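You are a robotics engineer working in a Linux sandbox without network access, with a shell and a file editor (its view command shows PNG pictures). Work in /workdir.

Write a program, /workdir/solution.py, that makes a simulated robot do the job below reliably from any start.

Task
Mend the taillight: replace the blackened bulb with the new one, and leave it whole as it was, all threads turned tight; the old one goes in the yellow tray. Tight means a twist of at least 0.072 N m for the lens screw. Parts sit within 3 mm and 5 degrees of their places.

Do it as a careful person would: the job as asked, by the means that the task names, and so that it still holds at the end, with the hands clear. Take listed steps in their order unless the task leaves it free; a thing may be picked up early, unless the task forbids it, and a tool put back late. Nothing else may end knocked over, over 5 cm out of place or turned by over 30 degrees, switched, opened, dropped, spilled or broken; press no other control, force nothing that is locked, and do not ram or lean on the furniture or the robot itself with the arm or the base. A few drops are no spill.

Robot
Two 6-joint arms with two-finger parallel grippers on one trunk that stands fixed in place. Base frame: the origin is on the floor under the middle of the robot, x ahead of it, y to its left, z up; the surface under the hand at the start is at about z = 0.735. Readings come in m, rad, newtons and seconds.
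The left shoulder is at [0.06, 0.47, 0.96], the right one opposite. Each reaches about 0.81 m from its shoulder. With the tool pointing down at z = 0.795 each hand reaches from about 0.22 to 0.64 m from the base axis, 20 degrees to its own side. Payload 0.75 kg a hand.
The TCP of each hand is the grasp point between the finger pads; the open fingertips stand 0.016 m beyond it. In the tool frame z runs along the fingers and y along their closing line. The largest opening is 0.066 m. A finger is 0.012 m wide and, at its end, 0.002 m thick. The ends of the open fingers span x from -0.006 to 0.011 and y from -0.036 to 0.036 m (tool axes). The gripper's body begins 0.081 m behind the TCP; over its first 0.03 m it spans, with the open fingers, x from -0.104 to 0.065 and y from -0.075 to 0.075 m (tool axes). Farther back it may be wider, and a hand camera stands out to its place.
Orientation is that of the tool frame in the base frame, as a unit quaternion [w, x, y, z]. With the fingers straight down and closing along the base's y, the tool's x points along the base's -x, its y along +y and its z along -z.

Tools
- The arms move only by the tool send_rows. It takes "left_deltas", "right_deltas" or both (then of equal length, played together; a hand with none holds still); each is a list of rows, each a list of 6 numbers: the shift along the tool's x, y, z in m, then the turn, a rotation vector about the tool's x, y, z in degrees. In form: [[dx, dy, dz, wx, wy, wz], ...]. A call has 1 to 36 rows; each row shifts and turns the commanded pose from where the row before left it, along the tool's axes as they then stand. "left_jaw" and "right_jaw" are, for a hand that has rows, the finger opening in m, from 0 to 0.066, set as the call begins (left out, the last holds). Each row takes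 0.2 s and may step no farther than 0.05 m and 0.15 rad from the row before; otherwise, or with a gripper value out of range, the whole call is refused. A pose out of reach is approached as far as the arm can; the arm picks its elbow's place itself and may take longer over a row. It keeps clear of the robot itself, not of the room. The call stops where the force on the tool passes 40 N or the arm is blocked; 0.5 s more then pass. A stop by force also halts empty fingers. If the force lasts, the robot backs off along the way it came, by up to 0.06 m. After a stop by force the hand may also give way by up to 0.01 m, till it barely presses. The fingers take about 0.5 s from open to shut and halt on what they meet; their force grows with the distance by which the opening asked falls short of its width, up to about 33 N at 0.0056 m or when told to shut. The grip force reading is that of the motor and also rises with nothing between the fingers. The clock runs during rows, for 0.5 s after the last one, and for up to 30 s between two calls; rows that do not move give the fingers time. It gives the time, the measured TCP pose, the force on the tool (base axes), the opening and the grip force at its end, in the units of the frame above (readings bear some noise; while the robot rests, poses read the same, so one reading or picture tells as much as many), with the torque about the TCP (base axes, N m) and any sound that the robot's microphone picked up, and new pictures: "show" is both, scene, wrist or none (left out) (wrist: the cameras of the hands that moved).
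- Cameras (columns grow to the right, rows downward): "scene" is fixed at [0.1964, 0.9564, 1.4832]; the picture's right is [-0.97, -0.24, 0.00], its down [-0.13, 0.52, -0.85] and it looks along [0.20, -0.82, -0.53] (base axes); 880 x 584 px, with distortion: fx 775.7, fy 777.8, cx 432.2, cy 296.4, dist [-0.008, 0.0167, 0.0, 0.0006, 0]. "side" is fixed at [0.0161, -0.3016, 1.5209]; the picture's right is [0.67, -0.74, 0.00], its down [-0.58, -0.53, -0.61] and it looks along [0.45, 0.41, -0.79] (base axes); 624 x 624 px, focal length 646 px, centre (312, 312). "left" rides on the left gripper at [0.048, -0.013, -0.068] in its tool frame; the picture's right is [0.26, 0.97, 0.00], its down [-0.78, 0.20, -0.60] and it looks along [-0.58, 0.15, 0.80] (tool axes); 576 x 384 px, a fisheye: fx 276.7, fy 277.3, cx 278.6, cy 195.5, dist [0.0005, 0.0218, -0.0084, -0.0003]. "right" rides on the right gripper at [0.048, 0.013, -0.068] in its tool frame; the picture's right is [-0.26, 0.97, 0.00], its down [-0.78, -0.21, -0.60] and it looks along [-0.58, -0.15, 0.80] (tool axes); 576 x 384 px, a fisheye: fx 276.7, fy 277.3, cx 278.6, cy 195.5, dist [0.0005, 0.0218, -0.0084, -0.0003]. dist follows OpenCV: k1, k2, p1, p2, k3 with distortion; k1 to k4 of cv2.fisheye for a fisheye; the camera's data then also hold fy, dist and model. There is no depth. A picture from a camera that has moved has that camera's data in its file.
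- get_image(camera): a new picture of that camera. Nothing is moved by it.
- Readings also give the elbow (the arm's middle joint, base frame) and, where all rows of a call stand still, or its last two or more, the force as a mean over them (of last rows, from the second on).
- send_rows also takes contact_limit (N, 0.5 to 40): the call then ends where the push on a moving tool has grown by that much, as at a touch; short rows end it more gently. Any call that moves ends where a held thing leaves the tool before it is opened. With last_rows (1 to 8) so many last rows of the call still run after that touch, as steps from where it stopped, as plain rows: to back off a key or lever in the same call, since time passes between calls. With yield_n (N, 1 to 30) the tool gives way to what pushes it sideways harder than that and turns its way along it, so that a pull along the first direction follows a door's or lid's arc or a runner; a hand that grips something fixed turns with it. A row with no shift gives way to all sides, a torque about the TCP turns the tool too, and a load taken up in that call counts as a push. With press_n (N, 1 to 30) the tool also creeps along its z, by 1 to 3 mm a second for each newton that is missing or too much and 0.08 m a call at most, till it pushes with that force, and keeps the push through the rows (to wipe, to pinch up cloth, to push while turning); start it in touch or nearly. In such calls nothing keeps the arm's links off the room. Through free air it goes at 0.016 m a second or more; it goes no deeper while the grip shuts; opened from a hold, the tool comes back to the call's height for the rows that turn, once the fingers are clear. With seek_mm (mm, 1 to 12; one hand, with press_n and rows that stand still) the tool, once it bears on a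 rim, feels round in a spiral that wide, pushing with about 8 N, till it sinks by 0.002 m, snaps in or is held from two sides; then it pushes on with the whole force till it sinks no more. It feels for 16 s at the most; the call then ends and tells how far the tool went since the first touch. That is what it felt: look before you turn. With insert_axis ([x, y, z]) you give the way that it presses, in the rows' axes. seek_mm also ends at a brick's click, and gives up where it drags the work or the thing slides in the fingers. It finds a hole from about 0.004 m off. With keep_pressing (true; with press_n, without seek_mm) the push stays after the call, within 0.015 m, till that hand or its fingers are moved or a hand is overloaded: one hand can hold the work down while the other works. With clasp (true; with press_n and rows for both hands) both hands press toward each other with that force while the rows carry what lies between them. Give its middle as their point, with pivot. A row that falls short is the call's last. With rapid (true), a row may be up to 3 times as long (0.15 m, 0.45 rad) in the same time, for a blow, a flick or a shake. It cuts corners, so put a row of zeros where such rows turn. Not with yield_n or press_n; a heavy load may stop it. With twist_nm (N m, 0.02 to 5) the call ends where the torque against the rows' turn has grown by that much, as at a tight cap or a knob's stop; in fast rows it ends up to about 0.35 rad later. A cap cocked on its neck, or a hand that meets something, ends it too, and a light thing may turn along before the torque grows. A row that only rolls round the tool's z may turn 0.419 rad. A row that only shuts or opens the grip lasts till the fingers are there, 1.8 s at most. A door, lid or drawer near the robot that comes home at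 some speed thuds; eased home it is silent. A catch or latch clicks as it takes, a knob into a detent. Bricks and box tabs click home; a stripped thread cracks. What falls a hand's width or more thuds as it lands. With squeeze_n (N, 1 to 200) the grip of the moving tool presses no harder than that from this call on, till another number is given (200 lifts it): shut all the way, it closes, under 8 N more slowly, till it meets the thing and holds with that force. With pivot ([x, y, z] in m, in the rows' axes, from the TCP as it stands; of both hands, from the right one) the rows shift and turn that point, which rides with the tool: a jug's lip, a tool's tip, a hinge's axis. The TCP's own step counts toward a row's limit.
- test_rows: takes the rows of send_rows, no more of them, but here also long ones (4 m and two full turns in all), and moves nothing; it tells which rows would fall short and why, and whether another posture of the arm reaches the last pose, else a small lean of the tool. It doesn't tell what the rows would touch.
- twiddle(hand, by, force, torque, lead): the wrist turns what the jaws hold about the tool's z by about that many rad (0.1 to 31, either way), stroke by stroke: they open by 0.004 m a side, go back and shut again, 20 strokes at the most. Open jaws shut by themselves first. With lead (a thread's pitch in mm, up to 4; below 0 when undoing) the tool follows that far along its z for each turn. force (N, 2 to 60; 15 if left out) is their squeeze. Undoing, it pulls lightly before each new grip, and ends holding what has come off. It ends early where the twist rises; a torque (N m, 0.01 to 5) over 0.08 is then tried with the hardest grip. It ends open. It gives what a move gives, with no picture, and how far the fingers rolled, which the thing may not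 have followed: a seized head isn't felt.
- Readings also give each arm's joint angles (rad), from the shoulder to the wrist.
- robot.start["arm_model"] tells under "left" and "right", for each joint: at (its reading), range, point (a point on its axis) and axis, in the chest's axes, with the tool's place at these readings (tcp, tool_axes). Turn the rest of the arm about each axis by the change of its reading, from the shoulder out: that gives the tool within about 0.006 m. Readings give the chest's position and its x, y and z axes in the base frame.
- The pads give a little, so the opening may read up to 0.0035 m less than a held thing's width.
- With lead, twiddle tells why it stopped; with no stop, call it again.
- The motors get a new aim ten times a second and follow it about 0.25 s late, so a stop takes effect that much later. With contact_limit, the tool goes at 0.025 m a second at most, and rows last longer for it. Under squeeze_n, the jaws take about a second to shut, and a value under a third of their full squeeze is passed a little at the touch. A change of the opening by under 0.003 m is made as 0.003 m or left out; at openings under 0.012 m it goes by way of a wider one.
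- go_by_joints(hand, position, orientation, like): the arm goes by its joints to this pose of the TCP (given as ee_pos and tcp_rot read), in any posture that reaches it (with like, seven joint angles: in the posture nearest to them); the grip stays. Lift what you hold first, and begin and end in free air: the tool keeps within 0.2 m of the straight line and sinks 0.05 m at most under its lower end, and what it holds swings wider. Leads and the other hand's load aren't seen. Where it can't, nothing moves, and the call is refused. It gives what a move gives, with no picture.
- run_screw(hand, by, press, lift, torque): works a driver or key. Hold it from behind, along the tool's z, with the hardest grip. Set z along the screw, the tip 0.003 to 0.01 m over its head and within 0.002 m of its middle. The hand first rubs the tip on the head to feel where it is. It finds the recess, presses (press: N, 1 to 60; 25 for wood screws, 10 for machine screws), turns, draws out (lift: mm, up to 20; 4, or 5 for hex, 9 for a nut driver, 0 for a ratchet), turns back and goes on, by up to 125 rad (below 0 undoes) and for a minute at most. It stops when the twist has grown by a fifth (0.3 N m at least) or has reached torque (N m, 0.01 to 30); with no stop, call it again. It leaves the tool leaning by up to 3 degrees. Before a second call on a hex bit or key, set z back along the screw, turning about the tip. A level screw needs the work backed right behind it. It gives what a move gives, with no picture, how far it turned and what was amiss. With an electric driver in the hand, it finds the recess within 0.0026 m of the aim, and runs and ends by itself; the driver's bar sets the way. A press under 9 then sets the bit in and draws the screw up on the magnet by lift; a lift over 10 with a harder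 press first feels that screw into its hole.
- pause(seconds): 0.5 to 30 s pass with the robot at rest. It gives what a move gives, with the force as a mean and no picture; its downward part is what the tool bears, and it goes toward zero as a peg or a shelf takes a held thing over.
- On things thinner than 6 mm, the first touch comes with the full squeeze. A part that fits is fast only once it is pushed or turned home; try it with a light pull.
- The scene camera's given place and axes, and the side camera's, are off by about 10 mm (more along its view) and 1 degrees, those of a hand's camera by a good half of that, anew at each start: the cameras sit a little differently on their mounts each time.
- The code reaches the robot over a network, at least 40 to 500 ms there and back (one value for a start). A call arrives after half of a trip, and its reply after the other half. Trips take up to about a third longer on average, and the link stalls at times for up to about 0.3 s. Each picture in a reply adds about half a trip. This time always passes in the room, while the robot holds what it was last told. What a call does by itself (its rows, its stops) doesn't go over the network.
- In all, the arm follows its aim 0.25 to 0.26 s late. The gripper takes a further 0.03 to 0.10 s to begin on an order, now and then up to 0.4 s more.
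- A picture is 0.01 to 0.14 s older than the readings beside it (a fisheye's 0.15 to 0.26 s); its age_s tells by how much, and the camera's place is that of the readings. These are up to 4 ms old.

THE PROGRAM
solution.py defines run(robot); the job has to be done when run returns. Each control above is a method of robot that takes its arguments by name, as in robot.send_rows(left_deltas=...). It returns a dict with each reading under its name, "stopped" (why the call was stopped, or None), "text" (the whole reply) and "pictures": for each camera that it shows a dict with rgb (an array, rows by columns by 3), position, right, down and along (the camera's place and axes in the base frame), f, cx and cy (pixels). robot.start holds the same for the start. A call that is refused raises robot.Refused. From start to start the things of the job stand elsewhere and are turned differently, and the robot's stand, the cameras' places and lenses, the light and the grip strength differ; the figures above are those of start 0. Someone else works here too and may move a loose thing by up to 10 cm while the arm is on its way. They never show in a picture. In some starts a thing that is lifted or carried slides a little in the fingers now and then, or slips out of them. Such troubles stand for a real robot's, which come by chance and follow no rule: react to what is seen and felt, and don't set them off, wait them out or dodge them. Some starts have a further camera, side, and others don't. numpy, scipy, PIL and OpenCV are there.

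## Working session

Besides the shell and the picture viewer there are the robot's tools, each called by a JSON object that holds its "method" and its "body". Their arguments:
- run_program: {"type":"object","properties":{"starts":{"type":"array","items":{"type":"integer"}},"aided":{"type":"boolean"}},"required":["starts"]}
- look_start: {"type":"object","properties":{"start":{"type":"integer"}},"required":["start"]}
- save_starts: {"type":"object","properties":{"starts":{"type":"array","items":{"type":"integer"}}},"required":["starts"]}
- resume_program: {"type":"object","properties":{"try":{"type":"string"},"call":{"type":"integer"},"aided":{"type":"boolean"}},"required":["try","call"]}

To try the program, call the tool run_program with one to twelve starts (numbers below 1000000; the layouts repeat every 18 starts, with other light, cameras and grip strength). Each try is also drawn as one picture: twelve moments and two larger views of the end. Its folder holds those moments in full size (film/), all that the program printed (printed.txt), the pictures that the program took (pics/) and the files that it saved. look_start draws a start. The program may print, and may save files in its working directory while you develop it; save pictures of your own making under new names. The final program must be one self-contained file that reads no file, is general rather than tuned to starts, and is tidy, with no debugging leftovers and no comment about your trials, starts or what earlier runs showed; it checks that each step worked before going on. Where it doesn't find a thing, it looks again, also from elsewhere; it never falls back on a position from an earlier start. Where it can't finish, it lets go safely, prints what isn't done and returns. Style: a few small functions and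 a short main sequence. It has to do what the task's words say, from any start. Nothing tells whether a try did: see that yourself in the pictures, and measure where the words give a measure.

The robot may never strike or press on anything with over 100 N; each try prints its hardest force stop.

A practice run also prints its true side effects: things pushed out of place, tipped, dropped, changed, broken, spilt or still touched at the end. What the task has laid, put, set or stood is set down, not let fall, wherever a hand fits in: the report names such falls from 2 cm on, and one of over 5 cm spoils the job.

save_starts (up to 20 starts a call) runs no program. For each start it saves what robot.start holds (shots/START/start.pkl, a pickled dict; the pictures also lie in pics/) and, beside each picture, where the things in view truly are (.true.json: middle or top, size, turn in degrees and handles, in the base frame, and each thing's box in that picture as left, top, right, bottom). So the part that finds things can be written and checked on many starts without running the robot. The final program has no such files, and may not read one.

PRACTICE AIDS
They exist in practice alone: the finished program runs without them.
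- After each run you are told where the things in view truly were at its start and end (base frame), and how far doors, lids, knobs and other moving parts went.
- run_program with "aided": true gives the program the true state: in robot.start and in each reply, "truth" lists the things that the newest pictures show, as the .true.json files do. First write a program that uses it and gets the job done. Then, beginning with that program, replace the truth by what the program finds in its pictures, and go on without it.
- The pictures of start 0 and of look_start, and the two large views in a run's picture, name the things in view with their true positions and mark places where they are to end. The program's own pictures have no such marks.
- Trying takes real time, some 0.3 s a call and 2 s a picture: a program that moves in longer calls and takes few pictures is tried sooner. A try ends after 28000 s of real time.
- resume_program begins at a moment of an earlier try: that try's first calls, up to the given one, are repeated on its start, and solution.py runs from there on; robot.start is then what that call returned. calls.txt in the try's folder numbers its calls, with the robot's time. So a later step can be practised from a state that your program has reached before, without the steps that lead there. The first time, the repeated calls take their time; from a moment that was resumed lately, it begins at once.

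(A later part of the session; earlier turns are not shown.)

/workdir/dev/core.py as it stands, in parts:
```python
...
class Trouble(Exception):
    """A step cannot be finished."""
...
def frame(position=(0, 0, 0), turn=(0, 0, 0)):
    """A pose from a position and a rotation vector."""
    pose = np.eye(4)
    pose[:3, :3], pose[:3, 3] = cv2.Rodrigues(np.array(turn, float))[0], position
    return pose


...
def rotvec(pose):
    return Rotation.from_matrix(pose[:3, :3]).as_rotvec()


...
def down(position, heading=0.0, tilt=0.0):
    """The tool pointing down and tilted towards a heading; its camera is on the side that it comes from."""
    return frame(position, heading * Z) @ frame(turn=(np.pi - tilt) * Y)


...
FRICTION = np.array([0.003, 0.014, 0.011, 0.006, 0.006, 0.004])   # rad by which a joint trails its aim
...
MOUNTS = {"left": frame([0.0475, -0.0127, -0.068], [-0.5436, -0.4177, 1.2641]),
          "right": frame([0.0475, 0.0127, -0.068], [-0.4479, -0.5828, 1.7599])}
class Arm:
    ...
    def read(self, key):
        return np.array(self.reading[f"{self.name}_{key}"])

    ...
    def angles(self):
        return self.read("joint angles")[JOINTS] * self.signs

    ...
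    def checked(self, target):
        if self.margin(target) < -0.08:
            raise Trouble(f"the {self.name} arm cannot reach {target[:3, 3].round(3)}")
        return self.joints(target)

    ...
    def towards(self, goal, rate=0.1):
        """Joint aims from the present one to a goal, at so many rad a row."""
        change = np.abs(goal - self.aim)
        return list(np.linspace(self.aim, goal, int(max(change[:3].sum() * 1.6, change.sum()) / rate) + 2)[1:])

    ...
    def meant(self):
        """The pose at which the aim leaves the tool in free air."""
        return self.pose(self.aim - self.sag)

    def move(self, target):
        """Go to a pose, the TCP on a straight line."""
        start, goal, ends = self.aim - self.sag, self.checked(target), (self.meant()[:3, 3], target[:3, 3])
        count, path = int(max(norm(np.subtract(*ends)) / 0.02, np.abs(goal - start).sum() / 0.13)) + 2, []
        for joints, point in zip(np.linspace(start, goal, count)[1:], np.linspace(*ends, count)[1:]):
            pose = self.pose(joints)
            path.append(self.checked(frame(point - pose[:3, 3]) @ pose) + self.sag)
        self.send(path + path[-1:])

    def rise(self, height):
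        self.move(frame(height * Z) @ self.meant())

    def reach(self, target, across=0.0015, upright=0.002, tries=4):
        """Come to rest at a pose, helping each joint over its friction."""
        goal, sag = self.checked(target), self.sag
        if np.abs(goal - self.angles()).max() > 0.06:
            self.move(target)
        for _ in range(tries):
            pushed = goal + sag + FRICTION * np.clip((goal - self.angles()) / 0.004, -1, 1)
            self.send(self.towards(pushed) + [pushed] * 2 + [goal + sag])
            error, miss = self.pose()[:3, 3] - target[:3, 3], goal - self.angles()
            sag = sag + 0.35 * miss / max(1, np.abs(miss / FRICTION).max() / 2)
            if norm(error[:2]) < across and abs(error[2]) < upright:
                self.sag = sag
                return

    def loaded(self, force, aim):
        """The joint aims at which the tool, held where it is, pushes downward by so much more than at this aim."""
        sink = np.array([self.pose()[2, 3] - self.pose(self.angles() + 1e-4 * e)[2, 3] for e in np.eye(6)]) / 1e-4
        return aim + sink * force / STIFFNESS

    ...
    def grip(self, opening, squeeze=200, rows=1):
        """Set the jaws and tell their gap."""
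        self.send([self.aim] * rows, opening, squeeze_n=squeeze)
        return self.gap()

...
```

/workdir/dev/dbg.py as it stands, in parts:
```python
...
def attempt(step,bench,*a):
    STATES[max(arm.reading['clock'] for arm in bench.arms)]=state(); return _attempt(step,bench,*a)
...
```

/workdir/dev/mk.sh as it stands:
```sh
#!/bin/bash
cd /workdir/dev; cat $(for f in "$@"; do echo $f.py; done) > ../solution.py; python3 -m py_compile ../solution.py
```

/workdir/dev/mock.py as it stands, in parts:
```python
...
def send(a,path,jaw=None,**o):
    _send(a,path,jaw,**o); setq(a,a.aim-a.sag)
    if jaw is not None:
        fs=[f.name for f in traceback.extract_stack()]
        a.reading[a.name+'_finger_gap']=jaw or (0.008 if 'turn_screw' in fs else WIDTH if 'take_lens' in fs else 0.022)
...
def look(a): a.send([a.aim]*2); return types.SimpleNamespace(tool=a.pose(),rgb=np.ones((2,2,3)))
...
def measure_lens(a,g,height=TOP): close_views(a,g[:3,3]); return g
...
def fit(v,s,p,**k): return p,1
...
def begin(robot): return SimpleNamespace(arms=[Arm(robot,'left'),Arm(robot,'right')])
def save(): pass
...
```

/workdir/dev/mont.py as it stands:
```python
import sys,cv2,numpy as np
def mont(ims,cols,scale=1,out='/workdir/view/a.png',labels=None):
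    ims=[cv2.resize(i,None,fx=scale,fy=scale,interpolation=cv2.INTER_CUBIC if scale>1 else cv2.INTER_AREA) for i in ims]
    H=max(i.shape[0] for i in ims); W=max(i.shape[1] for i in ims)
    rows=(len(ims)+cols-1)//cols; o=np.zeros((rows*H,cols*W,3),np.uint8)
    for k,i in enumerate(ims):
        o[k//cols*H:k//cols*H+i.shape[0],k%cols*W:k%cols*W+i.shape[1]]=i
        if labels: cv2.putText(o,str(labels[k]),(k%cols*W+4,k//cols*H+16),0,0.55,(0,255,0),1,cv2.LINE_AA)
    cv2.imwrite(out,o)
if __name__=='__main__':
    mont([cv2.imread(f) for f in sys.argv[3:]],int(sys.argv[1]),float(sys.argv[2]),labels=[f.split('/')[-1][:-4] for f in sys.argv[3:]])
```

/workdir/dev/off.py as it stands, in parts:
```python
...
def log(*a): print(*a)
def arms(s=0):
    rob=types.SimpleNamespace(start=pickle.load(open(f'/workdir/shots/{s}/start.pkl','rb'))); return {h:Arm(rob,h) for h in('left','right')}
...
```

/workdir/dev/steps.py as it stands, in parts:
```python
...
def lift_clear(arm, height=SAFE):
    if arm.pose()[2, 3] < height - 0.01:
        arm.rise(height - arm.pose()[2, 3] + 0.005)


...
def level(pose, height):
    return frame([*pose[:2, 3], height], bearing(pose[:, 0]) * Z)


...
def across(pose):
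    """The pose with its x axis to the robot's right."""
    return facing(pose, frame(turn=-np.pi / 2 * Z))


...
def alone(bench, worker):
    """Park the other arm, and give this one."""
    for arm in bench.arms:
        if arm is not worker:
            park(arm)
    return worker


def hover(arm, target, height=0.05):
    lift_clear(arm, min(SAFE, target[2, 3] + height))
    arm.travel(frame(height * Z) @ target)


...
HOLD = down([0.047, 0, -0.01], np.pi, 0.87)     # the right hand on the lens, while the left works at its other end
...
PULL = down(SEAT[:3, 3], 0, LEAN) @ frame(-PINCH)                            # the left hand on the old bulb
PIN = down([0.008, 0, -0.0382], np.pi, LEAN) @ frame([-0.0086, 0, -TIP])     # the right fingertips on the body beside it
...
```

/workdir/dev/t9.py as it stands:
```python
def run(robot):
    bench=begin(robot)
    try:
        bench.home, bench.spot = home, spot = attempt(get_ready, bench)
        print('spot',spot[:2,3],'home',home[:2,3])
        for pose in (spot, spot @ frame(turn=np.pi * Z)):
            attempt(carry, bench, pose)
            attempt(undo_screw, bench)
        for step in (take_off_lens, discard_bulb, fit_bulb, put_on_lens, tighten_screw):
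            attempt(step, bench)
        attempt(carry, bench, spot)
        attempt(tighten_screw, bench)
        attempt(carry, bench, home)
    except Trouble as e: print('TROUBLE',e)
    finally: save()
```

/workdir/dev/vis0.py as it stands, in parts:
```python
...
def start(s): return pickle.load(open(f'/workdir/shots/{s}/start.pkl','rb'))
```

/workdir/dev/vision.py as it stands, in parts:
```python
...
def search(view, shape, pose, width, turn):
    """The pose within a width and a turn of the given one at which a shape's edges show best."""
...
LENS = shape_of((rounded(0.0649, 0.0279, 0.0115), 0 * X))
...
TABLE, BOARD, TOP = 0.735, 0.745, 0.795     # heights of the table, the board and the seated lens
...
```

{"method": "run_program", "body": {"starts": [6,17,7,1], "aided": true}}

```text
start 6: the program ran to its end; ended at 1310 s after 655 calls; force stops 0; side effects: none; picture: runs/047_start6/film.png
truly, at the start (base frame, m): taillight body middle [0.351, -0.014, 0.767], turned -103.0 degrees; red tail lens middle [0.358, -0.015, 0.773], turned -103.0 degrees; new bulb middle [0.322, -0.201, 0.754], turned -106.0 degrees; lens screw middle [0.368, 0.029, 0.787], turned -103.0 degrees; lens screw middle [0.347, -0.06, 0.787], turned -103.0 degrees; yellow tray top [0.379, 0.145, 0.749], turned -85.0 degrees; orange cross screwdriver middle [0.26, -0.208, 0.76], turned -85.0 degrees; taillight parts board middle [0.337, -0.06, 0.746], turned -85.0 degrees; yellow tray middle [0.379, 0.145, 0.76], turned -85.0 degrees; taillight leaflet middle [0.669, -0.072, 0.868], turned -107.0 degrees
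truly, at the end (base frame, m): taillight body middle [0.261, -0.025, 0.767], turned 10.0 degrees; red tail lens middle [0.26, -0.018, 0.773], turned 10.0 degrees; new bulb middle [0.287, -0.008, 0.762], turned -157.0 degrees; lens screw middle [0.214, -0.026, 0.792], turned 27.0 degrees; lens screw middle [0.305, -0.01, 0.792], turned -73.0 degrees; blackened bulb middle [0.378, 0.155, 0.759], turned 126.0 degrees; yellow tray top [0.379, 0.148, 0.749], turned -88.0 degrees; taillight parts board middle [0.336, -0.061, 0.746], turned -85.0 degrees; orange cross screwdriver middle [0.26, -0.209, 0.76], turned -85.0 degrees; yellow tray middle [0.379, 0.148, 0.76], turned -88.0 degrees; orange work shirt middle [0.539, 0.445, 0.781], its own corners (two of the hem, then the upper outer ends) [[0.499, 0.485, 0.737], [0.433, 0.411, 0.737], [0.555, 0.385, 0.736], [0.463, 0.552, 0.736]], the middle of its top edge [0.54, 0.447, 0.737], 12% lying open
, 33.3]
set [ 1.055  -1.3976  7.199 ] 0.0216
== fit_bulb 935.3
body right 0.1492 [0.2697 0.066  0.8011] -87.5238 [-1.1893 -0.4042]
body right 0.1061 [0.1607 0.1107 0.7958] -87.443 [ 0.0041 -0.099 ]
fit_bulb: the right arm refused: it found no way there; nothing moved
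== fit_bulb 974.5
body right 0.1466 [0.2825 0.0461 0.7873] -96.6263 [0.8073 0.6482]
body right 0.8261 [ 0.27   -0.0209  0.795 ] 10.5918 [-0.4279 -0.9284]
bulb [ 0.3299 -0.1987  0.7557] 0.1169 [0.6988 0.7255 0.8446] [-0.2619 -0.9358 -0.236 ] 0.7962
down [-0.2972  0.2009  1.4437]
take right 0.0216
held [0.0015 0.     0.0065] [0.7848 0.0002 0.6198]
over r t 1045.8 [ 0.2742 -0.0412  0.8294] F [0.5 0.8 2.5] gap 0.0216 
[('taillight bo', [0.261, -0.025, 0.767], 11.0, 0), ('new bulb', [0.271, -0.043, 0.815], -171.0, 11)]
CLOCK over socket 1047.1 973.2
half r t 1049.0 [ 0.2742 -0.0412  0.8294] F [1.4 0.7 2.4] gap 0.0216 
down r t 1051.6 [ 0.2742 -0.0412  0.8294] F [0.5 0.8 2.5] gap 0.0216 
10 r t 1054.2 [ 0.2742 -0.0412  0.8294] F [-0.2 -0.9  2.9] gap 0.0216 
[ 0.0083 -0.0195  0.0432]
18 r t 1055.3 [ 0.2742 -0.0412  0.8294] F [0.6 0.  3.2] gap 0.0216 
[ 0.0083 -0.0195  0.0432]
26 r t 1056.5 [ 0.2742 -0.0412  0.8294] F [ 0.  -0.3  2.8] gap 0.0216 
[ 0.0083 -0.0195  0.0432]
[('taillight bo', [0.261, -0.025, 0.767], 11.0, 0), ('new bulb', [0.28, -0.012, 0.762], 173.0, 77)]
body right 0.5833 [ 0.2697 -0.0206  0.7935] 10.4142 [-0.9129 -0.588 ]
== put_on_lens 1080.4
body left 0.5405 [ 0.2692 -0.0227  0.7943] 10.8612 [-0.8778  0.6181]
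body left 0.0607 [0.185  0.038  0.7886] -82.3477 [ 0.0086 -0.0461]
put_on_lens: the left arm cannot look at [ 0.212 -0.362  0.775]
== put_on_lens 1143.6
body left 0.6688 [ 0.2696 -0.0221  0.7944] 10.5032 [ 0.1654 -0.0377]
lens left 0.5906 [0.2964 0.3129 0.7765] -91.062 [-0.2609  0.6122]
lens left 0.7574 [0.2965 0.3122 0.777 ] -90.8334 [-0.3956  0.3207]
take left 0.0554
in hand 1.0 [-0.3505  0.1296 -0.8371]
over l t 1205.4 [ 0.2695 -0.0225  0.8095] F [-0.9  2.2 -2.1] gap 0.0554 
half l t 1208.2 [ 0.2706 -0.0252  0.8087] F [ 0.7 -1.8  2.3] gap 0.0554 
set [-0.2585  1.4293 -1.0589] 0.0554
lens left 0.8415 [ 0.2692 -0.0208  0.7943] 10.0283 [-0.254 -0.118]
== tighten_screw 1233.4
lens right 0.858 [ 0.2695 -0.0196  0.7951] 10.0846 [-1.1615  1.2437]
take right 0.0
tighten_screw: the right hand has not got hold
== tighten_screw 1273.3
lens right 0.8402 [ 0.2695 -0.0196  0.7935] 9.7804 [-2.0592  0.1859]
take right 0.0
tighten_screw: the right hand has not got hold
TROUBLE tighten_screw

start 17: the program ran to its end; ended at 1013 s after 544 calls; force stops 0; side effects: tail body is still touched; picture: runs/047_start17/film.png
truly, at the start (base frame, m): taillight body middle [0.482, -0.084, 0.767], turned -84.0 degrees; red tail lens middle [0.489, -0.083, 0.773], turned -84.0 degrees; new bulb middle [0.467, -0.23, 0.754], turned 58.0 degrees; lens screw middle [0.484, -0.037, 0.787], turned -84.0 degrees; lens screw middle [0.494, -0.129, 0.787], turned -84.0 degrees; yellow tray top [0.49, 0.074, 0.749], turned -90.0 degrees; orange cross screwdriver middle [0.338, -0.265, 0.76], turned -90.0 degrees; taillight parts board middle [0.429, -0.125, 0.746], turned -90.0 degrees; yellow tray middle [0.49, 0.074, 0.76], turned -90.0 degrees; taillight leaflet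 middle [0.758, -0.009, 0.868], turned -96.0 degrees
truly, at the end (base frame, m): taillight body middle [0.284, 0.19, 0.894], turned 69.0 degrees; red tail lens middle [0.306, 0.279, 0.756], turned 87.0 degrees; new bulb middle [0.467, -0.23, 0.754], turned 58.0 degrees; lens screw middle [0.305, 0.233, 0.77], turned 84.0 degrees; lens screw middle [0.308, 0.325, 0.77], turned -65.0 degrees; blackened bulb middle [0.467, 0.098, 0.759], turned -171.0 degrees; yellow tray top [0.486, 0.092, 0.749], turned -103.0 degrees; yellow tray middle [0.486, 0.092, 0.76], turned -103.0 degrees; taillight parts board middle [0.43, -0.125, 0.746], turned -90.0 degrees
8 0.7936] -89.8907 [-0.1137 -0.7763]
take right 0.0551
head [ 2.0166  0.2626 -0.7461] 0.4818 [0.4904 0.6456 0.4042]
(8.0 10 -0.03) (7.8 7 -0.05) (7.8 10 -0.07) (8.0 3 0.02) (7.8 12 -0.03) (7.8 9 -0.01) (7.8 5 0.03) (7.8 10 -0.02) (7.8 2 0.03) (7.8 7 0.03) (7.8 7 0.01) (8.0 10 0.01) (7.8 10 0.00) (7.8 10 0.01) (8.0 7 0.03) (7.8 16 -0.02) head [ 0.7426 -2.3372  4.2396] 0.3317 [0.5114 0.6346 0.3713]
(7.8 3 0.04) (8.0 9 0.01) (8.0 9 -0.05) (8.0 12 0.03) (7.8 10 0.00) (7.8 10 -0.02) (8.0 7 0.02) (7.8 7 0.03) == carry 431.9
lens left 0.8 [0.3645 0.0215 0.793 ] -88.4638 [-0.868   1.0486]
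take left 0.0553
set [-0.3403 -0.1632  0.4535] 0.0553
lens left 0.8 [0.3659 0.0259 0.7946] 90.5135 [ 0.8225 -0.9459]
== undo_screw 482.1
lens right 0.9045 [0.366  0.0256 0.794 ] 90.1967 [ 0.4333 -0.0768]
take right 0.0551
head [ 0.6832  0.3473 -0.4658] 0.0237 [0.5276 0.6875 0.3855]
(8.0 10 0.03) (7.8 6 0.02) (7.8 3 0.01) (8.0 11 -0.02) (7.8 6 0.00) (7.8 11 -0.01) (7.8 8 -0.03) (7.8 4 -0.03) (8.0 4 0.03) (7.8 8 -0.04) (7.8 10 -0.05) (8.0 6 0.02) (7.8 6 -0.02) (7.8 8 0.01) (8.0 8 0.03) head [ 1.3992 -2.2977  4.2262] 0.1011 [0.4877 0.6669 0.3614]
(7.8 11 0.00) (7.8 11 0.00) (8.0 15 -0.04) (8.0 10 -0.03) (7.8 10 0.00) (7.8 11 -0.02) (8.0 13 -0.01) (7.8 10 -0.06) == take_off_lens 713.4
lens left 0.7532 [0.368  0.0228 0.7935] 91.9316 [-0.2085  0.1602]
take left 0.0553
set [ 2.6166 -2.5848  5.7194] 0.0553
== discard_bulb 772.0
body left 0.1993 [0.3539 0.0389 0.7941] 90.7804 [0.5664 0.2688]
body left 0.7662 [0.354  0.0891 0.7938] 90.4153 [0.6854 0.3695]
body right 0.4248 [0.3541 0.0892 0.7921] 90.6142 [-0.7994 -0.2737]
body right 0.7237 [0.354  0.0889 0.7931] 90.5515 [-0.1157 -0.1079]
pinned r t 833.6 [0.3538 0.07   0.7689] F [ 2.1  1.9 15.2] gap 0.0496 
take left 0.0217
pinch l t 850.6 [0.3535 0.0929 0.7858] F [-1.5  1.   0.9] gap 0.0217 
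8 [ 0.0042 -0.0054  0.0123] [ 0.2  0.3 -4. ] 0.0217 [0.3593, 0.0697, 0.774] [-1.4, 1.1, 21.0]
12 [ 0.007  -0.0104  0.0242] [-1.2 -0.5 -4.6] 0.0217 [0.3597, 0.0698, 0.7735] [-1.7, -1.7, 29.4]
set [ 0.6944 -0.4407  3.3592] 0.0215
== fit_bulb 902.1
body right 0.0746 [0.3669 0.1001 0.7957] 94.1675 [-0.2968  0.0253]
body right 0.0728 [0.3433 0.2034 0.8008] -40.3528 [-0.9667 -1.2337]
body right 0.0824 [ 0.192  -0.0719  0.7964] 175.6804 [1.3076 0.7891]
fit_bulb: the taillight's body cannot be made out
== fit_bulb 986.2
body right 0.0692 [0.3625 0.0987 0.8033] -96.2058 [0.734  3.5345]
fit_bulb: the right arm cannot look at [0.45  0.217 0.775]
TROUBLE fit_bulb

start 7: the program ran to its end; ended at 693 s after 385 calls; force stops 0; side effects: none; picture: runs/047_start7/film.png
truly, at the start (base frame, m): taillight body middle [0.414, -0.076, 0.767], turned -125.0 degrees; red tail lens middle [0.419, -0.08, 0.773], turned -125.0 degrees; new bulb middle [0.434, -0.193, 0.754], turned -108.0 degrees; lens screw middle [0.446, -0.042, 0.787], turned -125.0 degrees; lens screw middle [0.393, -0.118, 0.787], turned -125.0 degrees; yellow tray top [0.427, 0.134, 0.749], turned -86.0 degrees; orange cross screwdriver middle [0.298, -0.214, 0.76], turned -86.0 degrees; yellow tray middle [0.427, 0.134, 0.76], turned -86.0 degrees; taillight parts board middle [0.379, -0.069, 0.746], turned -86.0 degrees; yellow patch lead middle [0.514, -0.515, 0.737]; yellow plug middle [0.609, -0.479, 0.741], turned -90.0 degrees; yellow plug middle [0.609, -0.551, 0.741], turned -90.0 degrees
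truly, at the end (base frame, m): taillight body middle [0.334, 0.04, 0.767], turned 89.0 degrees; red tail lens middle [0.327, 0.039, 0.774], turned 89.0 degrees; new bulb middle [0.434, -0.194, 0.754], turned -108.0 degrees; lens screw middle [0.326, -0.006, 0.792], turned -23.0 degrees; lens screw middle [0.328, 0.086, 0.792], turned 26.0 degrees; yellow tray top [0.427, 0.134, 0.749], turned -86.0 degrees; taillight parts board middle [0.38, -0.07, 0.746], turned -86.0 degrees; yellow tray middle [0.427, 0.134, 0.76], turned -86.0 degrees; orange cross screwdriver middle [0.299, -0.215, 0.76], turned -86.0 degrees; taillight leaflet middle [0.738, 0.076, 0.868], turned -79.0 degrees
== get_ready 0.0
calibrate left 0.9493 [-1.8328  6.5247  0.0799] [ 0.      0.1404 -0.043  -0.0036  0.0626 -2.6449] [0.2905 0.4825 0.8459 0.3691 0.357 ] [ 0.4191 -0.0805] -124.4951
calibrate right 0.976 [-6.3678 -1.08   10.4798] [-0.      0.0939  0.3929 -4.1719 -0.1684 -0.604 ] [0.4994 0.8495 1.0442 0.5859 1.1063 0.4199] [ 0.4262 -0.0915] -126.4509
align [-0.2723  1.4446]
spot [0.32  0.035] home [ 0.4166 -0.0823]
== carry 118.4
lens right 0.8165 [ 0.4162 -0.0826  0.7941] -125.1491 [ 0.1097 -0.6488]
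take right 0.0551
set [-0.8429 -0.6034  0.6966] 0.0551
lens left 0.7838 [0.3197 0.0357 0.7938] -89.6491 [-0.1868  1.5146]
== undo_screw 170.1
lens right 0.8039 [0.3194 0.0339 0.7938] -89.6739 [ 0.4762 -1.0082]
take right 0.0551
head [ 1.5573  0.75   -0.8096] 0.2659 [0.6571 0.6082 0.5188]
(7.8 10 -0.02) (7.8 5 0.01) (7.8 16 -0.03) (7.8 12 0.02) (7.8 12 -0.03) (7.8 14 -0.06) (7.8 9 -0.02) (7.8 16 -0.01) (7.8 9 0.04) (7.8 12 0.02) (7.8 10 -0.04) (7.8 9 -0.01) (7.8 9 0.01) (7.8 7 0.06) (7.8 5 0.01) (7.8 12 -0.05) head [ 0.5043 -0.1048  4.6033] 0.3677 [0.6816 0.6293 0.5174]
(7.8 9 0.02) (7.8 10 -0.01) (7.8 12 -0.04) (7.8 9 0.01) (7.8 10 -0.01) (7.8 9 0.01) (7.8 9 0.02) == carry 389.1
lens left 0.7208 [0.3203 0.034  0.7934] -89.2585 [ 0.0987 -0.0188]
take left 0.0551
set [-0.1178  0.1671  0.4814] 0.0551
lens left 0.8543 [0.32   0.036  0.7943] 90.2 [ 0.567  -0.0158]
== undo_screw 440.2
lens right 0.8947 [0.3194 0.0358 0.7948] 90.0119 [ 1.2561 -0.0248]
take right 0.0551
head [ 1.0725  0.1211 -1.4088] 0.2476 [0.6877 0.6513 0.5786]
(7.8 7 0.02) (7.8 10 -0.06) (7.8 9 0.00) (7.8 7 0.00) (7.8 3 0.05) (7.8 10 -0.05) (7.8 9 -0.02) (7.8 10 -0.06) (7.8 7 0.03) (7.8 5 -0.03) (7.8 7 -0.06) (7.8 10 -0.03) (7.8 9 -0.05) (7.8 5 -0.03) (7.8 5 -0.03) (7.8 9 -0.05) (7.8 2 -0.10) (7.8 5 0.00) head [ 2.215  -2.4544  3.2649] 0.0854 [0.6873 0.6106 0.5411]
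(7.8 5 0.01) undo_screw: the left arm stopped: stopped in row 12 (left hand): the held thing left the tool; the commanded pose is now the measured one
== undo_screw 641.5
lens right 0.9085 [0.3193 0.0346 0.7944] 89.6712 [ 1.132  -0.1934]
take right 0.0551
head [1.1176 0.8486 3.4862] 0.1445 [0.6936 0.612  0.5403]
undo_screw: the left arm stopped: stopped in row 11 (left hand): the held thing left the tool; the commanded pose is now the measured one
TROUBLE undo_screw

start 1: the program ran to its end; ended at 673 s after 360 calls; force stops 0; side effects: none; picture: runs/047_start1/film.png
truly, at the start (base frame, m): taillight body middle [0.406, 0.06, 0.767], turned -76.0 degrees; red tail lens middle [0.413, 0.061, 0.773], turned -76.0 degrees; new bulb middle [0.348, -0.147, 0.754], turned 75.0 degrees; lens screw middle [0.402, 0.106, 0.787], turned -76.0 degrees; lens screw middle [0.423, 0.017, 0.787], turned -76.0 degrees; yellow tray top [0.425, 0.221, 0.749], turned -90.0 degrees; yellow tray middle [0.425, 0.221, 0.76], turned -90.0 degrees; orange cross screwdriver middle [0.272, -0.118, 0.76], turned -90.0 degrees; taillight parts board middle [0.364, 0.022, 0.746], turned -90.0 degrees; taillight leaflet middle [0.719, 0.061, 0.868], turned -101.0 degrees; orange work shirt middle [0.589, 0.495, 0.781], its own corners (two of the hem, then the upper outer ends) [[0.549, 0.535, 0.737], [0.483, 0.46, 0.737], [0.605, 0.435, 0.736], [0.513, 0.601, 0.736]], the middle of its top edge [0.59, 0.497, 0.737], 12% lying open
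truly, at the end (base frame, m): taillight body middle [0.369, 0.071, 0.767], turned 156.0 degrees; red tail lens middle [0.367, 0.066, 0.773], turned 157.0 degrees; new bulb middle [0.348, -0.147, 0.754], turned 75.0 degrees; lens screw middle [0.409, 0.047, 0.792], turned -108.0 degrees; lens screw middle [0.324, 0.084, 0.787], turned 157.0 degrees; yellow tray top [0.425, 0.221, 0.749], turned -90.0 degrees; taillight parts board middle [0.363, 0.021, 0.746], turned -90.0 degrees; orange cross screwdriver middle [0.272, -0.118, 0.76], turned -90.0 degrees; yellow tray middle [0.425, 0.221, 0.76], turned -90.0 degrees; taillight leaflet middle [0.719, 0.061, 0.868], turned -101.0 degrees; orange work shirt middle [0.589, 0.495, 0.781], its own corners (two of the hem, then the upper outer ends) [[0.549, 0.535, 0.737], [0.483, 0.46, 0.737], [0.605, 0.435, 0.736], [0.513, 0.601, 0.736]], the middle of its top edge [0.59, 0.497, 0.737], 12% lying open
== get_ready 0.0
calibrate left 0.9595 [-6.3725  0.7098 16.407 ] [ 0.     -0.2264 -0.0444 -3.1715  1.0326 -3.4875] [0.7941 0.4071 0.1803 0.3581 0.6919 0.3206] [0.4027 0.0523] -78.4197
calibrate right 0.9828 [-0.8339 -1.2604  2.449 ] [ 0.      0.0036 -0.0684 -0.2524 -2.3842 -1.7862] [0.6831 0.5624 0.4343 0.7174 0.9077 0.5608 0.7949 1.1214] [0.4204 0.0607] -74.5477
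align [1.8513 0.4666]
spot [0.347 0.053] home [0.4161 0.0636]
== carry 127.6
lens left 0.6169 [0.4164 0.0623 0.7953] -76.626 [ 0.6018 -0.8288]
take left 0.0551
set [-1.2279  2.0081 -0.6886] 0.0551
lens left 0.7597 [0.3451 0.0564 0.7939] -78.5738 [-1.0088  1.2382]
== undo_screw 182.6
lens right 0.8228 [0.3451 0.0559 0.7931] -75.5666 [-0.0535 -0.7755]
take right 0.0555
head [ 0.5064  9.6375 -0.4861] 0.4023 [0.1402 0.6867 0.3937]
(8.0 9 0.04) (8.0 8 0.07) (8.0 9 0.06) (8.0 8 0.03) (8.0 11 0.02) (8.0 11 0.03) (8.0 8 0.02) (8.0 6 0.05) (8.0 8 0.07) (8.0 11 0.09) (8.0 6 0.04) (8.0 8 0.04) (8.0 9 0.05) (8.0 4 0.03) (8.0 4 0.01) (8.0 8 0.04) head [2.9613 8.3941 6.6335] 1.6565 [0.0353 0.0386 0.1885]
undo_screw: a screw's head cannot be made out
== undo_screw 388.0
lens right 0.6391 [0.3433 0.067  0.7936] -79.2713 [-0.0464  0.5742]
take right 0.0555
head [ 0.9148 -0.5291  3.7942] 0.1521 [0.5332 0.7359 0.3178]
(8.0 9 0.06) (8.0 3 -0.01) (8.0 3 0.02) (8.0 7 -0.04) (8.0 7 -0.02) (8.0 5 0.05) (8.0 9 0.03) (8.0 10 -0.01) (8.0 9 0.06) (8.0 10 0.05) == carry 525.5
lens left 0.7468 [0.342  0.0667 0.7941] -83.5397 [0.3992 0.3133]
take left 0.0555
set [ 0.2464 -0.3113  0.3265] 0.0555
lens left 0.7843 [0.3465 0.0528 0.7943] 101.4189 [-0.6819  0.043 ]
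== undo_screw 579.6
lens right 0.764 [0.3468 0.0532 0.7927] 104.1374 [-0.9058 -0.2062]
take right 0.0334
undo_screw: the right hand has not got hold
== undo_screw 624.2
lens right 0.3889 [0.3602 0.0488 0.7996] 98.8637 [-2.8231 -0.8341]
lens right 0.7702 [0.3714 0.0561 0.7939] -70.0515 [-0.4242  0.9457]
take right 0.0
undo_screw: the right hand has not got hold
TROUBLE undo_screw
```

```bash
cd /workdir; cd runs; grep -v '^(' 047_start6/printed.txt | sed -n '1,200p' | cut -c1-200 | sed -n '1,60p' | grep -n -A22 take_off_lens; grep -B100 'take_off' 047_start17/printed.txt | head -12 | cut -c1-220
```

```text
== get_ready 0.0
calibrate left 0.9152 [ 2.5364 -2.3006 -1.9773] [-0.      0.2185 -0.0634  0.0064 -1.8295  1.7104] [0.942  0.7753 0.4833 0.7702 0.601  0.8727 0.2989 0.3979] [ 0.4947 -0.0848] -83.2707
calibrate right 0.9892 [-3.705  -2.0636  4.0192] [-0.      0.0739 -0.0234 -2.461  -0.8227  0.3651] [0.1901 0.2857 0.4356 0.0865 0.4176 0.3225 0.0996] [ 0.4966 -0.0902] -83.9633
align [-0.1739  0.5288]
spot [0.365 0.026] home [ 0.493  -0.0862]
== carry 123.3
lens right 0.4485 [ 0.4927 -0.0863  0.7932] -83.301 [-1.3093 -0.6471]
lens right 0.7988 [ 0.492  -0.0864  0.7934] -83.4023 [-0.8182 -0.5139]
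take right 0.0553
set [-0.7882 -0.1831 -0.5042] 0.0553
lens left 0.7255 [0.3636 0.025  0.7941] -89.8169 [ 0.8639 -0.7868]
== undo_screw 194.1
```

View /workdir/runs/047_start17/film.png

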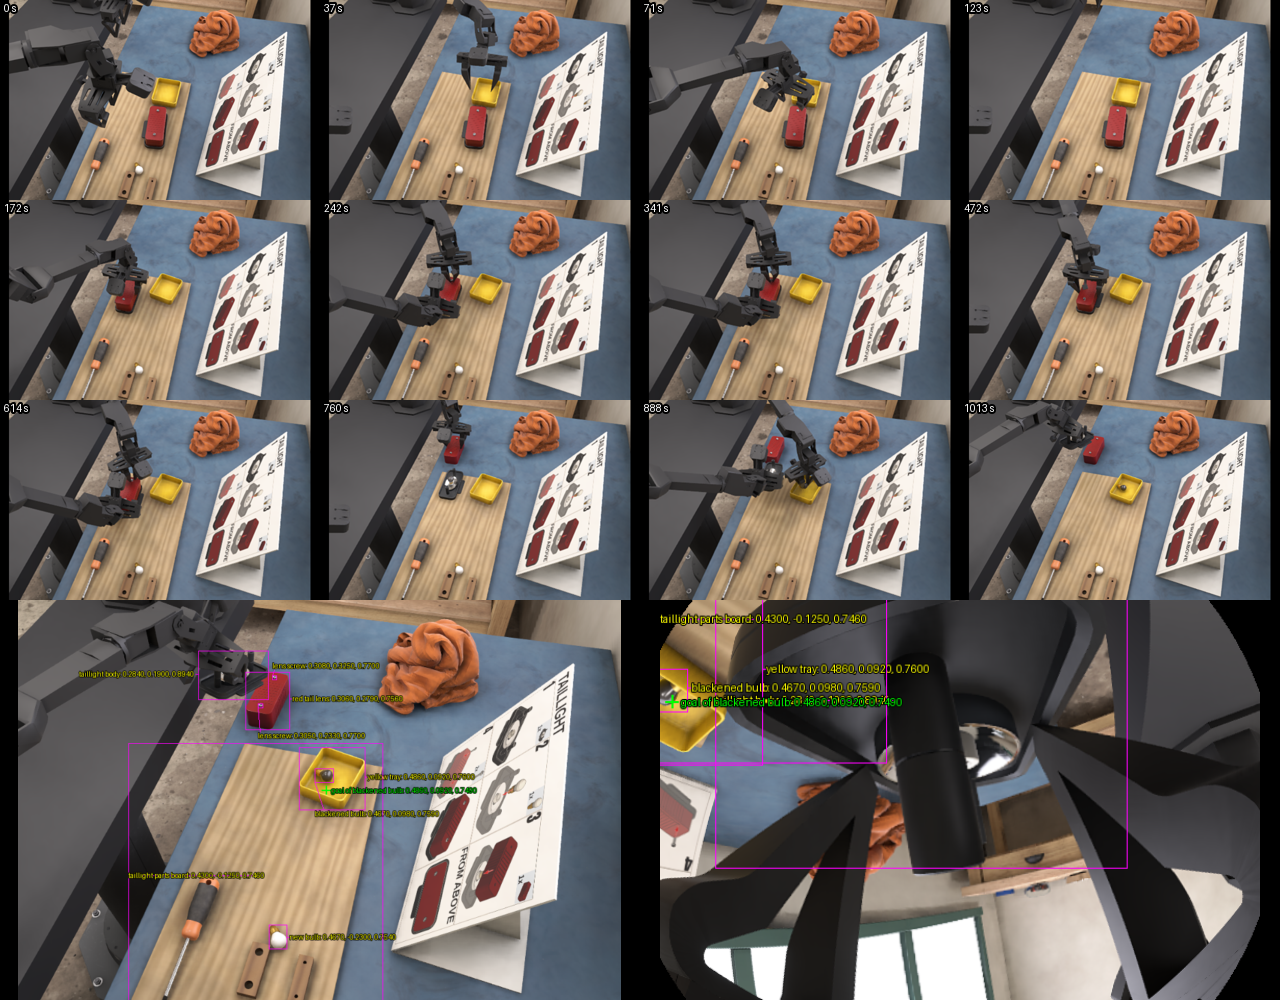

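```bash
cd /workdir/runs; grep -A22 'take_off_lens' 047_start6/printed.txt | cut -c1-200 | tail -22; head -14 047_start6/printed.txt | cut -c1-200
```

```text
lens left 0.7134 [0.2831 0.0548 0.793 ] 87.3443 [-1.5474  1.8523]
take left 0.0554
set [ 2.531  -1.1455  3.1701] 0.0554
== discard_bulb 811.2
body left 0.8274 [0.2824 0.0567 0.7943] 87.8395 [-0.172  -0.0234]
body right 0.7387 [0.2836 0.0565 0.794 ] 87.4331 [-0.2263  0.1031]
pinned r t 859.6 [0.2816 0.0379 0.7691] F [-1.8  0.4 17.7] gap 0.0497 
take left 0.0216
pinch l t 872.7 [0.2817 0.0579 0.788 ] F [-1.5  0.5  0.3] gap 0.0216 
8 [ 0.0039 -0.0063  0.0113] [-0.1 -0.8 -5. ] 0.0216 [0.2581, 0.0424, 0.7621] [-1.7, -1.0, 26.4]
12 [ 0.006  -0.0126  0.0235] [-0.4 -1.  -4.4] 0.0216 [0.2582, 0.0425, 0.762] [-1.9, 1.2, 33.3]
set [ 1.055  -1.3976  7.199 ] 0.0216
== fit_bulb 935.3
body right 0.1492 [0.2697 0.066  0.8011] -87.5238 [-1.1893 -0.4042]
body right 0.1061 [0.1607 0.1107 0.7958] -87.443 [ 0.0041 -0.099 ]
fit_bulb: the right arm refused: it found no way there; nothing moved
== fit_bulb 974.5
body right 0.1466 [0.2825 0.0461 0.7873] -96.6263 [0.8073 0.6482]
body right 0.8261 [ 0.27   -0.0209  0.795 ] 10.5918 [-0.4279 -0.9284]
bulb [ 0.3299 -0.1987  0.7557] 0.1169 [0.6988 0.7255 0.8446] [-0.2619 -0.9358 -0.236 ] 0.7962
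down [-0.2972  0.2009  1.4437]
take right 0.0216
== get_ready 0.0
calibrate left 0.9297 [ 7.0809 -0.0664 -2.3686] [ 0.     -0.2612  0.2909  1.443  -6.1979  0.3851] [0.8341 0.4913 0.8978 0.8907 1.4084 0.2615 0.6246] [ 0.3819 -0.0119] -100.8821
calibrate right 0.9595 [  6.7419   9.5306 -10.3947] [-0.     -0.1786 -0.1088  2.1851  1.5459  2.9002] [0.5161 0.1985 0.6155 0.6704 0.7736] [ 0.3465 -0.0072] -100.2833
align [-1.6507 -2.6599]
spot [0.275 0.053] home [ 0.3677 -0.021 ]
== carry 137.1
lens left 0.7907 [ 0.3677 -0.0207  0.7944] -102.7247 [-0.8889  1.3467]
take left 0.0554
set [-1.2123  3.6232 -0.4352] 0.0554
lens left 0.7651 [0.2743 0.0564 0.7935] -89.8791 [-0.5995  0.7995]
== undo_screw 198.8
lens right 0.7738 [0.2745 0.0563 0.7938] -90.1377 [-1.0458  0.1832]
take right 0.0554
head [ 0.1691 -0.7348 -0.5138] 0.0753 [0.6311 0.6858 0.4637]
```

View /workdir/runs/047_start1/film.png

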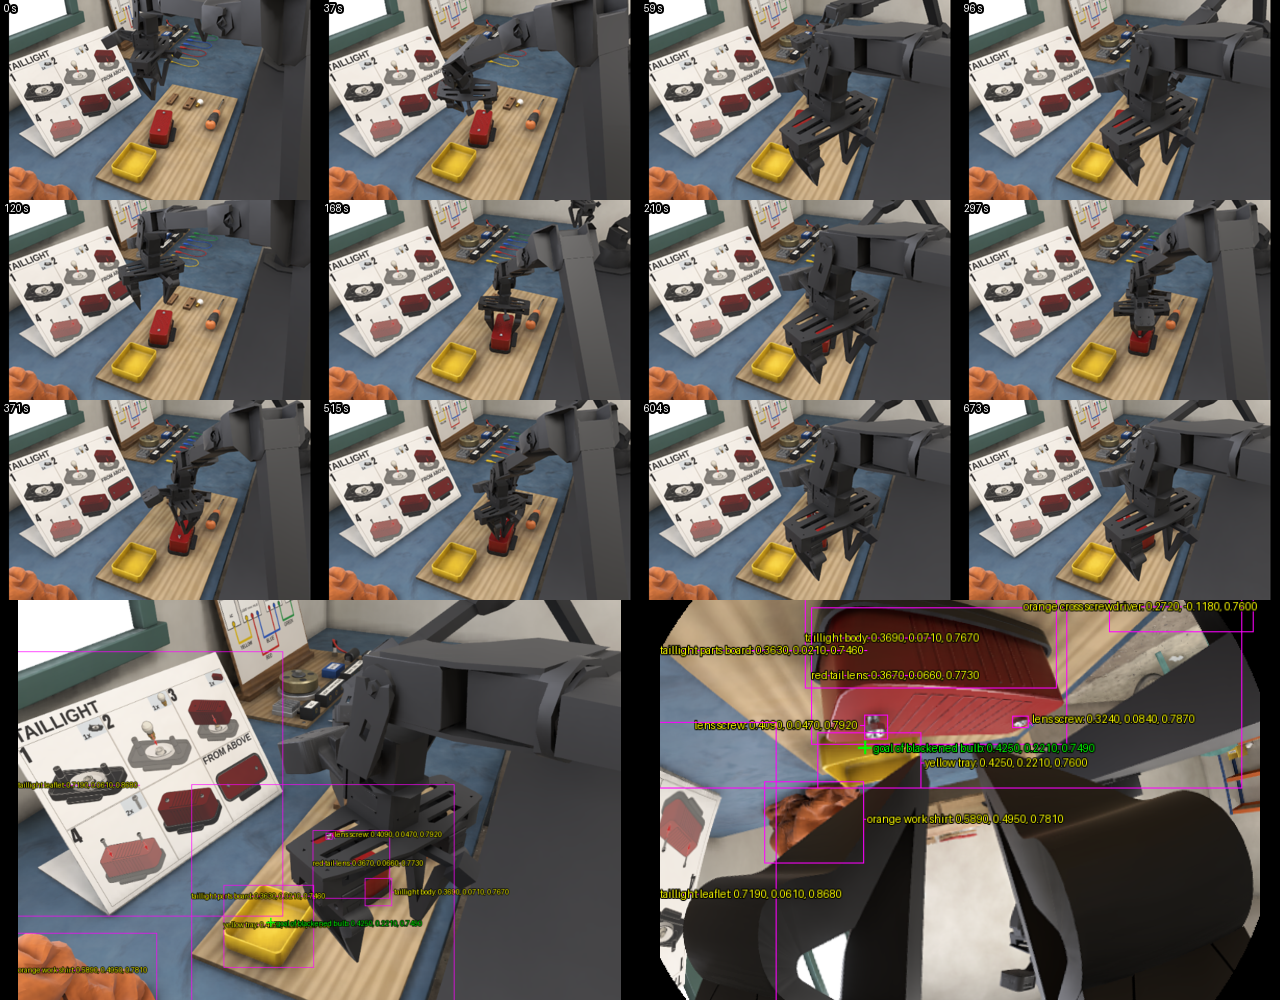

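```bash
cd /workdir/dev; cat > k3.py <<'E'
from off import *
z=pickle.load(open('../runs/047_start1/log.pkl','rb')); A=arms(1); R=A['right']
for t,s in sorted(z['states'].items()):
    if 195<t<216 or 592<t<624:
        R.__dict__.update(s['arms']['right']); l=across(s['bench']['light'])
        print(t,R.aim,R.sag*1e3,(inv(l)@R.meant())[:3,3]*1e3)
for run in('036_start1','047_start1'):
    z=pickle.load(open(f'../runs/{run}/log.pkl','rb'))
    for h in('left','right'): print(run,h,np.degrees(z['arms'][h]['offsets']),(z['arms'][h]['mount']-MOUNTS[h])[:3,3]*1e3,np.degrees(rotvec(inv(MOUNTS[h])@z['arms'][h]['mount'])))
print(A['right'].robot.start['arm_model']['right']['range'])
E
python3 k3.py; ls ../runs/047_start1/film
```

```text
196.5 [ 0.7736  0.6866  1.5567  1.1993  0.8298 -1.8628] [  0. -10.   4.   0.   0.   0.] [47. -0. 40.]
197.8 [ 0.7736  0.7408  1.5543  1.2485  0.812  -1.9319] [  0. -10.   4.   0.   0.   0.] [47. -0. 15.]
199.4 [ 0.7736  0.7408  1.5543  1.2485  0.812  -1.9319] [  0. -10.   4.   0.   0.   0.] [47. -0. 15.]
201.0 [ 0.7733  0.7409  1.5552  1.2478  0.8123 -1.9291] [  0. -10.   4.   0.   0.   0.] [47.2801 -0.2569 14.6349]
202.5 [ 0.7723  0.7427  1.5547  1.2491  0.812  -1.9263] [  0. -10.   4.   0.   0.   0.] [47.6626  0.203  13.9298]
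204.1 [ 0.772   0.7434  1.5547  1.2482  0.8123 -1.9235] [  0. -10.   4.   0.   0.   0.] [47.9024  0.0768 13.4332]
205.4 [ 0.7736  0.7981  1.5449  1.2963  0.7977 -1.9981] [  0. -10.   4.   0.   0.   0.] [ 47.  -0. -10.]
207.1 [ 0.7736  0.7981  1.5449  1.2963  0.7977 -1.9981] [  0. -10.   4.   0.   0.   0.] [ 47.  -0. -10.]
208.6 [ 0.7748  0.7943  1.5442  1.2978  0.7972 -1.9985] [  0. -10.   4.   0.   0.   0.] [45.9397  0.4687 -7.5805]
210.2 [ 0.7757  0.7905  1.5425  1.2976  0.7985 -1.9961] [  0. -10.   4.   0.   0.   0.] [44.8861  0.9485 -4.895 ]
211.7 [ 0.7759  0.7891  1.5407  1.298   0.7973 -1.9961] [  0. -10.   4.   0.   0.   0.] [44.416   1.8195 -3.6516]
213.5 [ 0.7759  0.7891  1.5407  1.298   0.7973 -1.9961] [  0. -10.   4.   0.   0.   0.] [44.416   1.8195 -3.6516]
215.0 [ 0.7759  0.8096  1.5531  1.2795  0.7838 -1.9961] [  0. -10.   4.   0.   0.   0.] [ 50.6688  -3.6445 -21.1354]
594.6 [ 0.7681  0.6826  1.5649  1.203   0.8285 -1.8683] [  0. -10.   4.   0.   0.   0.] [47. -0. 40.]
596.0 [ 0.7681  0.7369  1.5625  1.2525  0.8108 -1.9378] [  0. -10.   4.   0.   0.   0.] [47. -0. 15.]
597.5 [ 0.7681  0.7369  1.5625  1.2525  0.8108 -1.9378] [  0. -10.   4.   0.   0.   0.] [47. -0. 15.]
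599.1 [ 0.7678  0.738   1.5627  1.2519  0.8105 -1.935 ] [  0. -10.   4.   0.   0.   0.] [47.3038 -0.0534 14.2725]
600.7 [ 0.7673  0.7391  1.5628  1.2514  0.8103 -1.9322] [  0. -10.   4.   0.   0.   0.] [47.6891 -0.015  13.5562]
602.2 [ 0.7667  0.7403  1.563   1.2509  0.8104 -1.9294] [  0. -10.   4.   0.   0.   0.] [48.0733 -0.0402 12.8314]
603.5 [ 0.7681  0.7944  1.5531  1.3007  0.7966 -2.0044] [  0. -10.   4.   0.   0.   0.] [ 47.   0. -10.]
605.1 [ 0.7681  0.7944  1.5531  1.3007  0.7966 -2.0044] [  0. -10.   4.   0.   0.   0.] [ 47.  -0. -10.]
606.6 [ 0.768   0.796   1.5538  1.2997  0.7965 -2.0016] [  0. -10.   4.   0.   0.   0.] [ 47.3822  -0.4463 -11.1948]
608.2 [ 0.7679  0.7977  1.5544  1.2985  0.7964 -1.9988] [  0. -10.   4.   0.   0.   0.] [ 47.7859  -0.9147 -12.4332]
609.8 [ 0.7679  0.7994  1.5551  1.2974  0.7962 -1.996 ] [  0. -10.   4.   0.   0.   0.] [ 48.1889  -1.3617 -13.6674]
615.9 [ 0.7679  0.7994  1.5551  1.2974  0.7962 -1.996 ] [  0. -10.   4.   0.   0.   0.] [ 48.1889  -1.3617 -13.6674]
617.1 [ 0.7679  0.7994  1.5551  1.2974  0.7962 -1.996 ] [  0. -10.   4.   0.   0.   0.] [ 48.1889  -1.3617 -13.6674]
618.2 [ 0.7679  0.7994  1.5551  1.2974  0.7962 -1.996 ] [  0. -10.   4.   0.   0.   0.] [ 48.1889  -1.3617 -13.6674]
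620.7 [ 0.764  0.756  1.543  1.325  0.798 -2.04 ] [  0. -10.   4.   0.   0.   0.] [41.9457 11.1212 16.7019]
622.5 [ 0.764  0.756  1.543  1.325  0.798 -2.04 ] [  0. -10.   4.   0.   0.   0.] [41.9457 11.1212 16.7019]
036_start1 left [ 1.9595 -0.1126 -0.1177 -3.3359  1.1458 -5.1977] [-6.3568  0.6921 16.4298] [ 0.5476  0.6023 -0.3196]
036_start1 right [ 0.576   0.0281 -0.1868 -0.4862 -2.452   0.1124] [-0.8217 -1.2269  2.4625] [-0.1108  0.3483  0.0232]
047_start1 left [ 1.8513 -0.2264 -0.0444 -3.1715  1.0326 -3.4875] [-6.3725  0.7098 16.407 ] [ 0.567   0.5916 -0.3264]
047_start1 right [ 0.4666  0.0036 -0.0684 -0.2524 -2.3842 -1.7862] [-0.8339 -1.2604  2.449 ] [-0.096   0.3646  0.0194]
[[-3.05433, 3.05433], [-1.81514, 1.22173], [0.0, 0.0], [0.03491, 3.10669], [-3.05433, 3.05433], [-1.8326, 2.19911], [-3.05433, 3.05433]]
00_0s.png
01_37s.png
02_59s.png
03_96s.png
04_120s.png
05_168s.png
06_210s.png
07_297s.png
08_371s.png
09_515s.png
10_604s.png
11_673s.png
```

```bash
cd /workdir/dev; python3 - <<'E'
s=open('core.py').read()
a=s.index("    def move(self"); b=s.index("    def loaded(")
s=s[:a]+'''    def move(self, target):
        """Go to a pose, the TCP on a straight line and each joint helped over its friction."""
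        start, goal, ends = self.aim - self.sag, self.checked(target), (self.meant()[:3, 3], target[:3, 3])
        count, path = int(max(norm(np.subtract(*ends)) / 0.02, np.abs(goal - start).sum() / 0.1)) + 2, []
        for joints, point in zip(np.linspace(start, goal, count)[1:], np.linspace(*ends, count)[1:]):
            pose = self.pose(joints)
            path.append(self.checked(frame(point - pose[:3, 3]) @ pose))
        pushed = path + self.sag + FRICTION * np.clip(np.diff([self.angles(), *path], axis=0) / 0.003, -1, 1)
        self.send([*self.towards(pushed[0]), *pushed[1:], pushed[-1], pushed[-1], goal + self.sag])

    def rise(self, height):
        self.move(frame(height * Z) @ self.meant())

    def reach(self, target, across=0.0015, upright=0.002, tries=5):
        """Come to rest at a pose, learning by how much the joints sag there."""
        for _ in range(tries):
            self.move(target)
            error, miss = self.pose()[:3, 3] - target[:3, 3], self.joints(target) - self.angles()
            if VERBOSE: print("   miss", (miss * 1e3).round(0), "err", (error * 1e3).round(1), "sag", (self.sag * 1e3).round(0))
            if norm(error[:2]) < across and abs(error[2]) < upright:
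                return
            self.sag = np.clip(self.sag + 0.5 * miss / max(1, norm(error) / 0.008), -0.05, 0.05)
        if norm(error) > 0.006:
            raise Trouble(f"the {self.name} hand does not get to {target[:3, 3].round(3)}")

'''+s[b:]
open('core.py','w').write(s)
E
echo "VERBOSE=False" >> dbg.py
cat > t10.py <<'E'
def probe(arm,lens,pose,name):
    global VERBOSE
    arm.grip(0.066); hover(arm,lens@pose,0.07)
    for h in (0.05,0.03):
        VERBOSE=True; arm.reach(frame(h*Z)@lens@pose); VERBOSE=False
        v=arm.look(); seen,share=fit([v],LENS,search(v,LENS,lens,0.008,0.04),rise=0.006)
        print(name,h,'share %.2f'%share,((inv(lens)@seen)[:3,3]*1e3).round(1),np.degrees(rotvec(inv(lens)@seen)).round(1))
    lift_clear(arm)
def run(robot):
    bench=begin(robot); L,R=bench.arms
    try:
        bench.home, bench.spot = home, spot = attempt(get_ready, bench)
        print('spot',spot[:2,3],'home',home[:2,3])
        attempt(carry, bench, spot)
        lens=across(level(measure_lens(alone(bench,L),bench.light),TOP))
        probe(L,lens,down(-0.004*Z),'L top'); probe(L,lens,frame(0.012*Z)@PULL,'L PULL')
        lens=across(level(measure_lens(alone(bench,R),bench.light),TOP))
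        probe(R,lens,HOLD,'R HOLD'); probe(R,lens,frame(0.025*Z)@PIN,'R PIN')
    except Trouble as e: print('TROUBLE',e)
    finally: save()
E
./mk.sh core vision steps dbg t10; sed -i 's/^TRIES=1/TRIES=1; VERBOSE=False/' mock.py; python3 mock.py t9 1
```

```text
1 1435 ['spot [0.302 0.152] home [0.413 0.061]'] 75.0 78
['== get_ready 0.0', '== carry 162.55000000000015', '== undo_screw 203.7500000000002', '== undo_screw 462.1499999999999', '== discard_bulb 724.3499999999991', '== fit_bulb 824.5999999999985', '== put_on_lens 914.5499999999978', '== tighten_screw 977.9999999999973', '== carry 1157.9499999999978', '== tighten_screw 1207.9999999999984', '== carry 1387.9499999999994']
```

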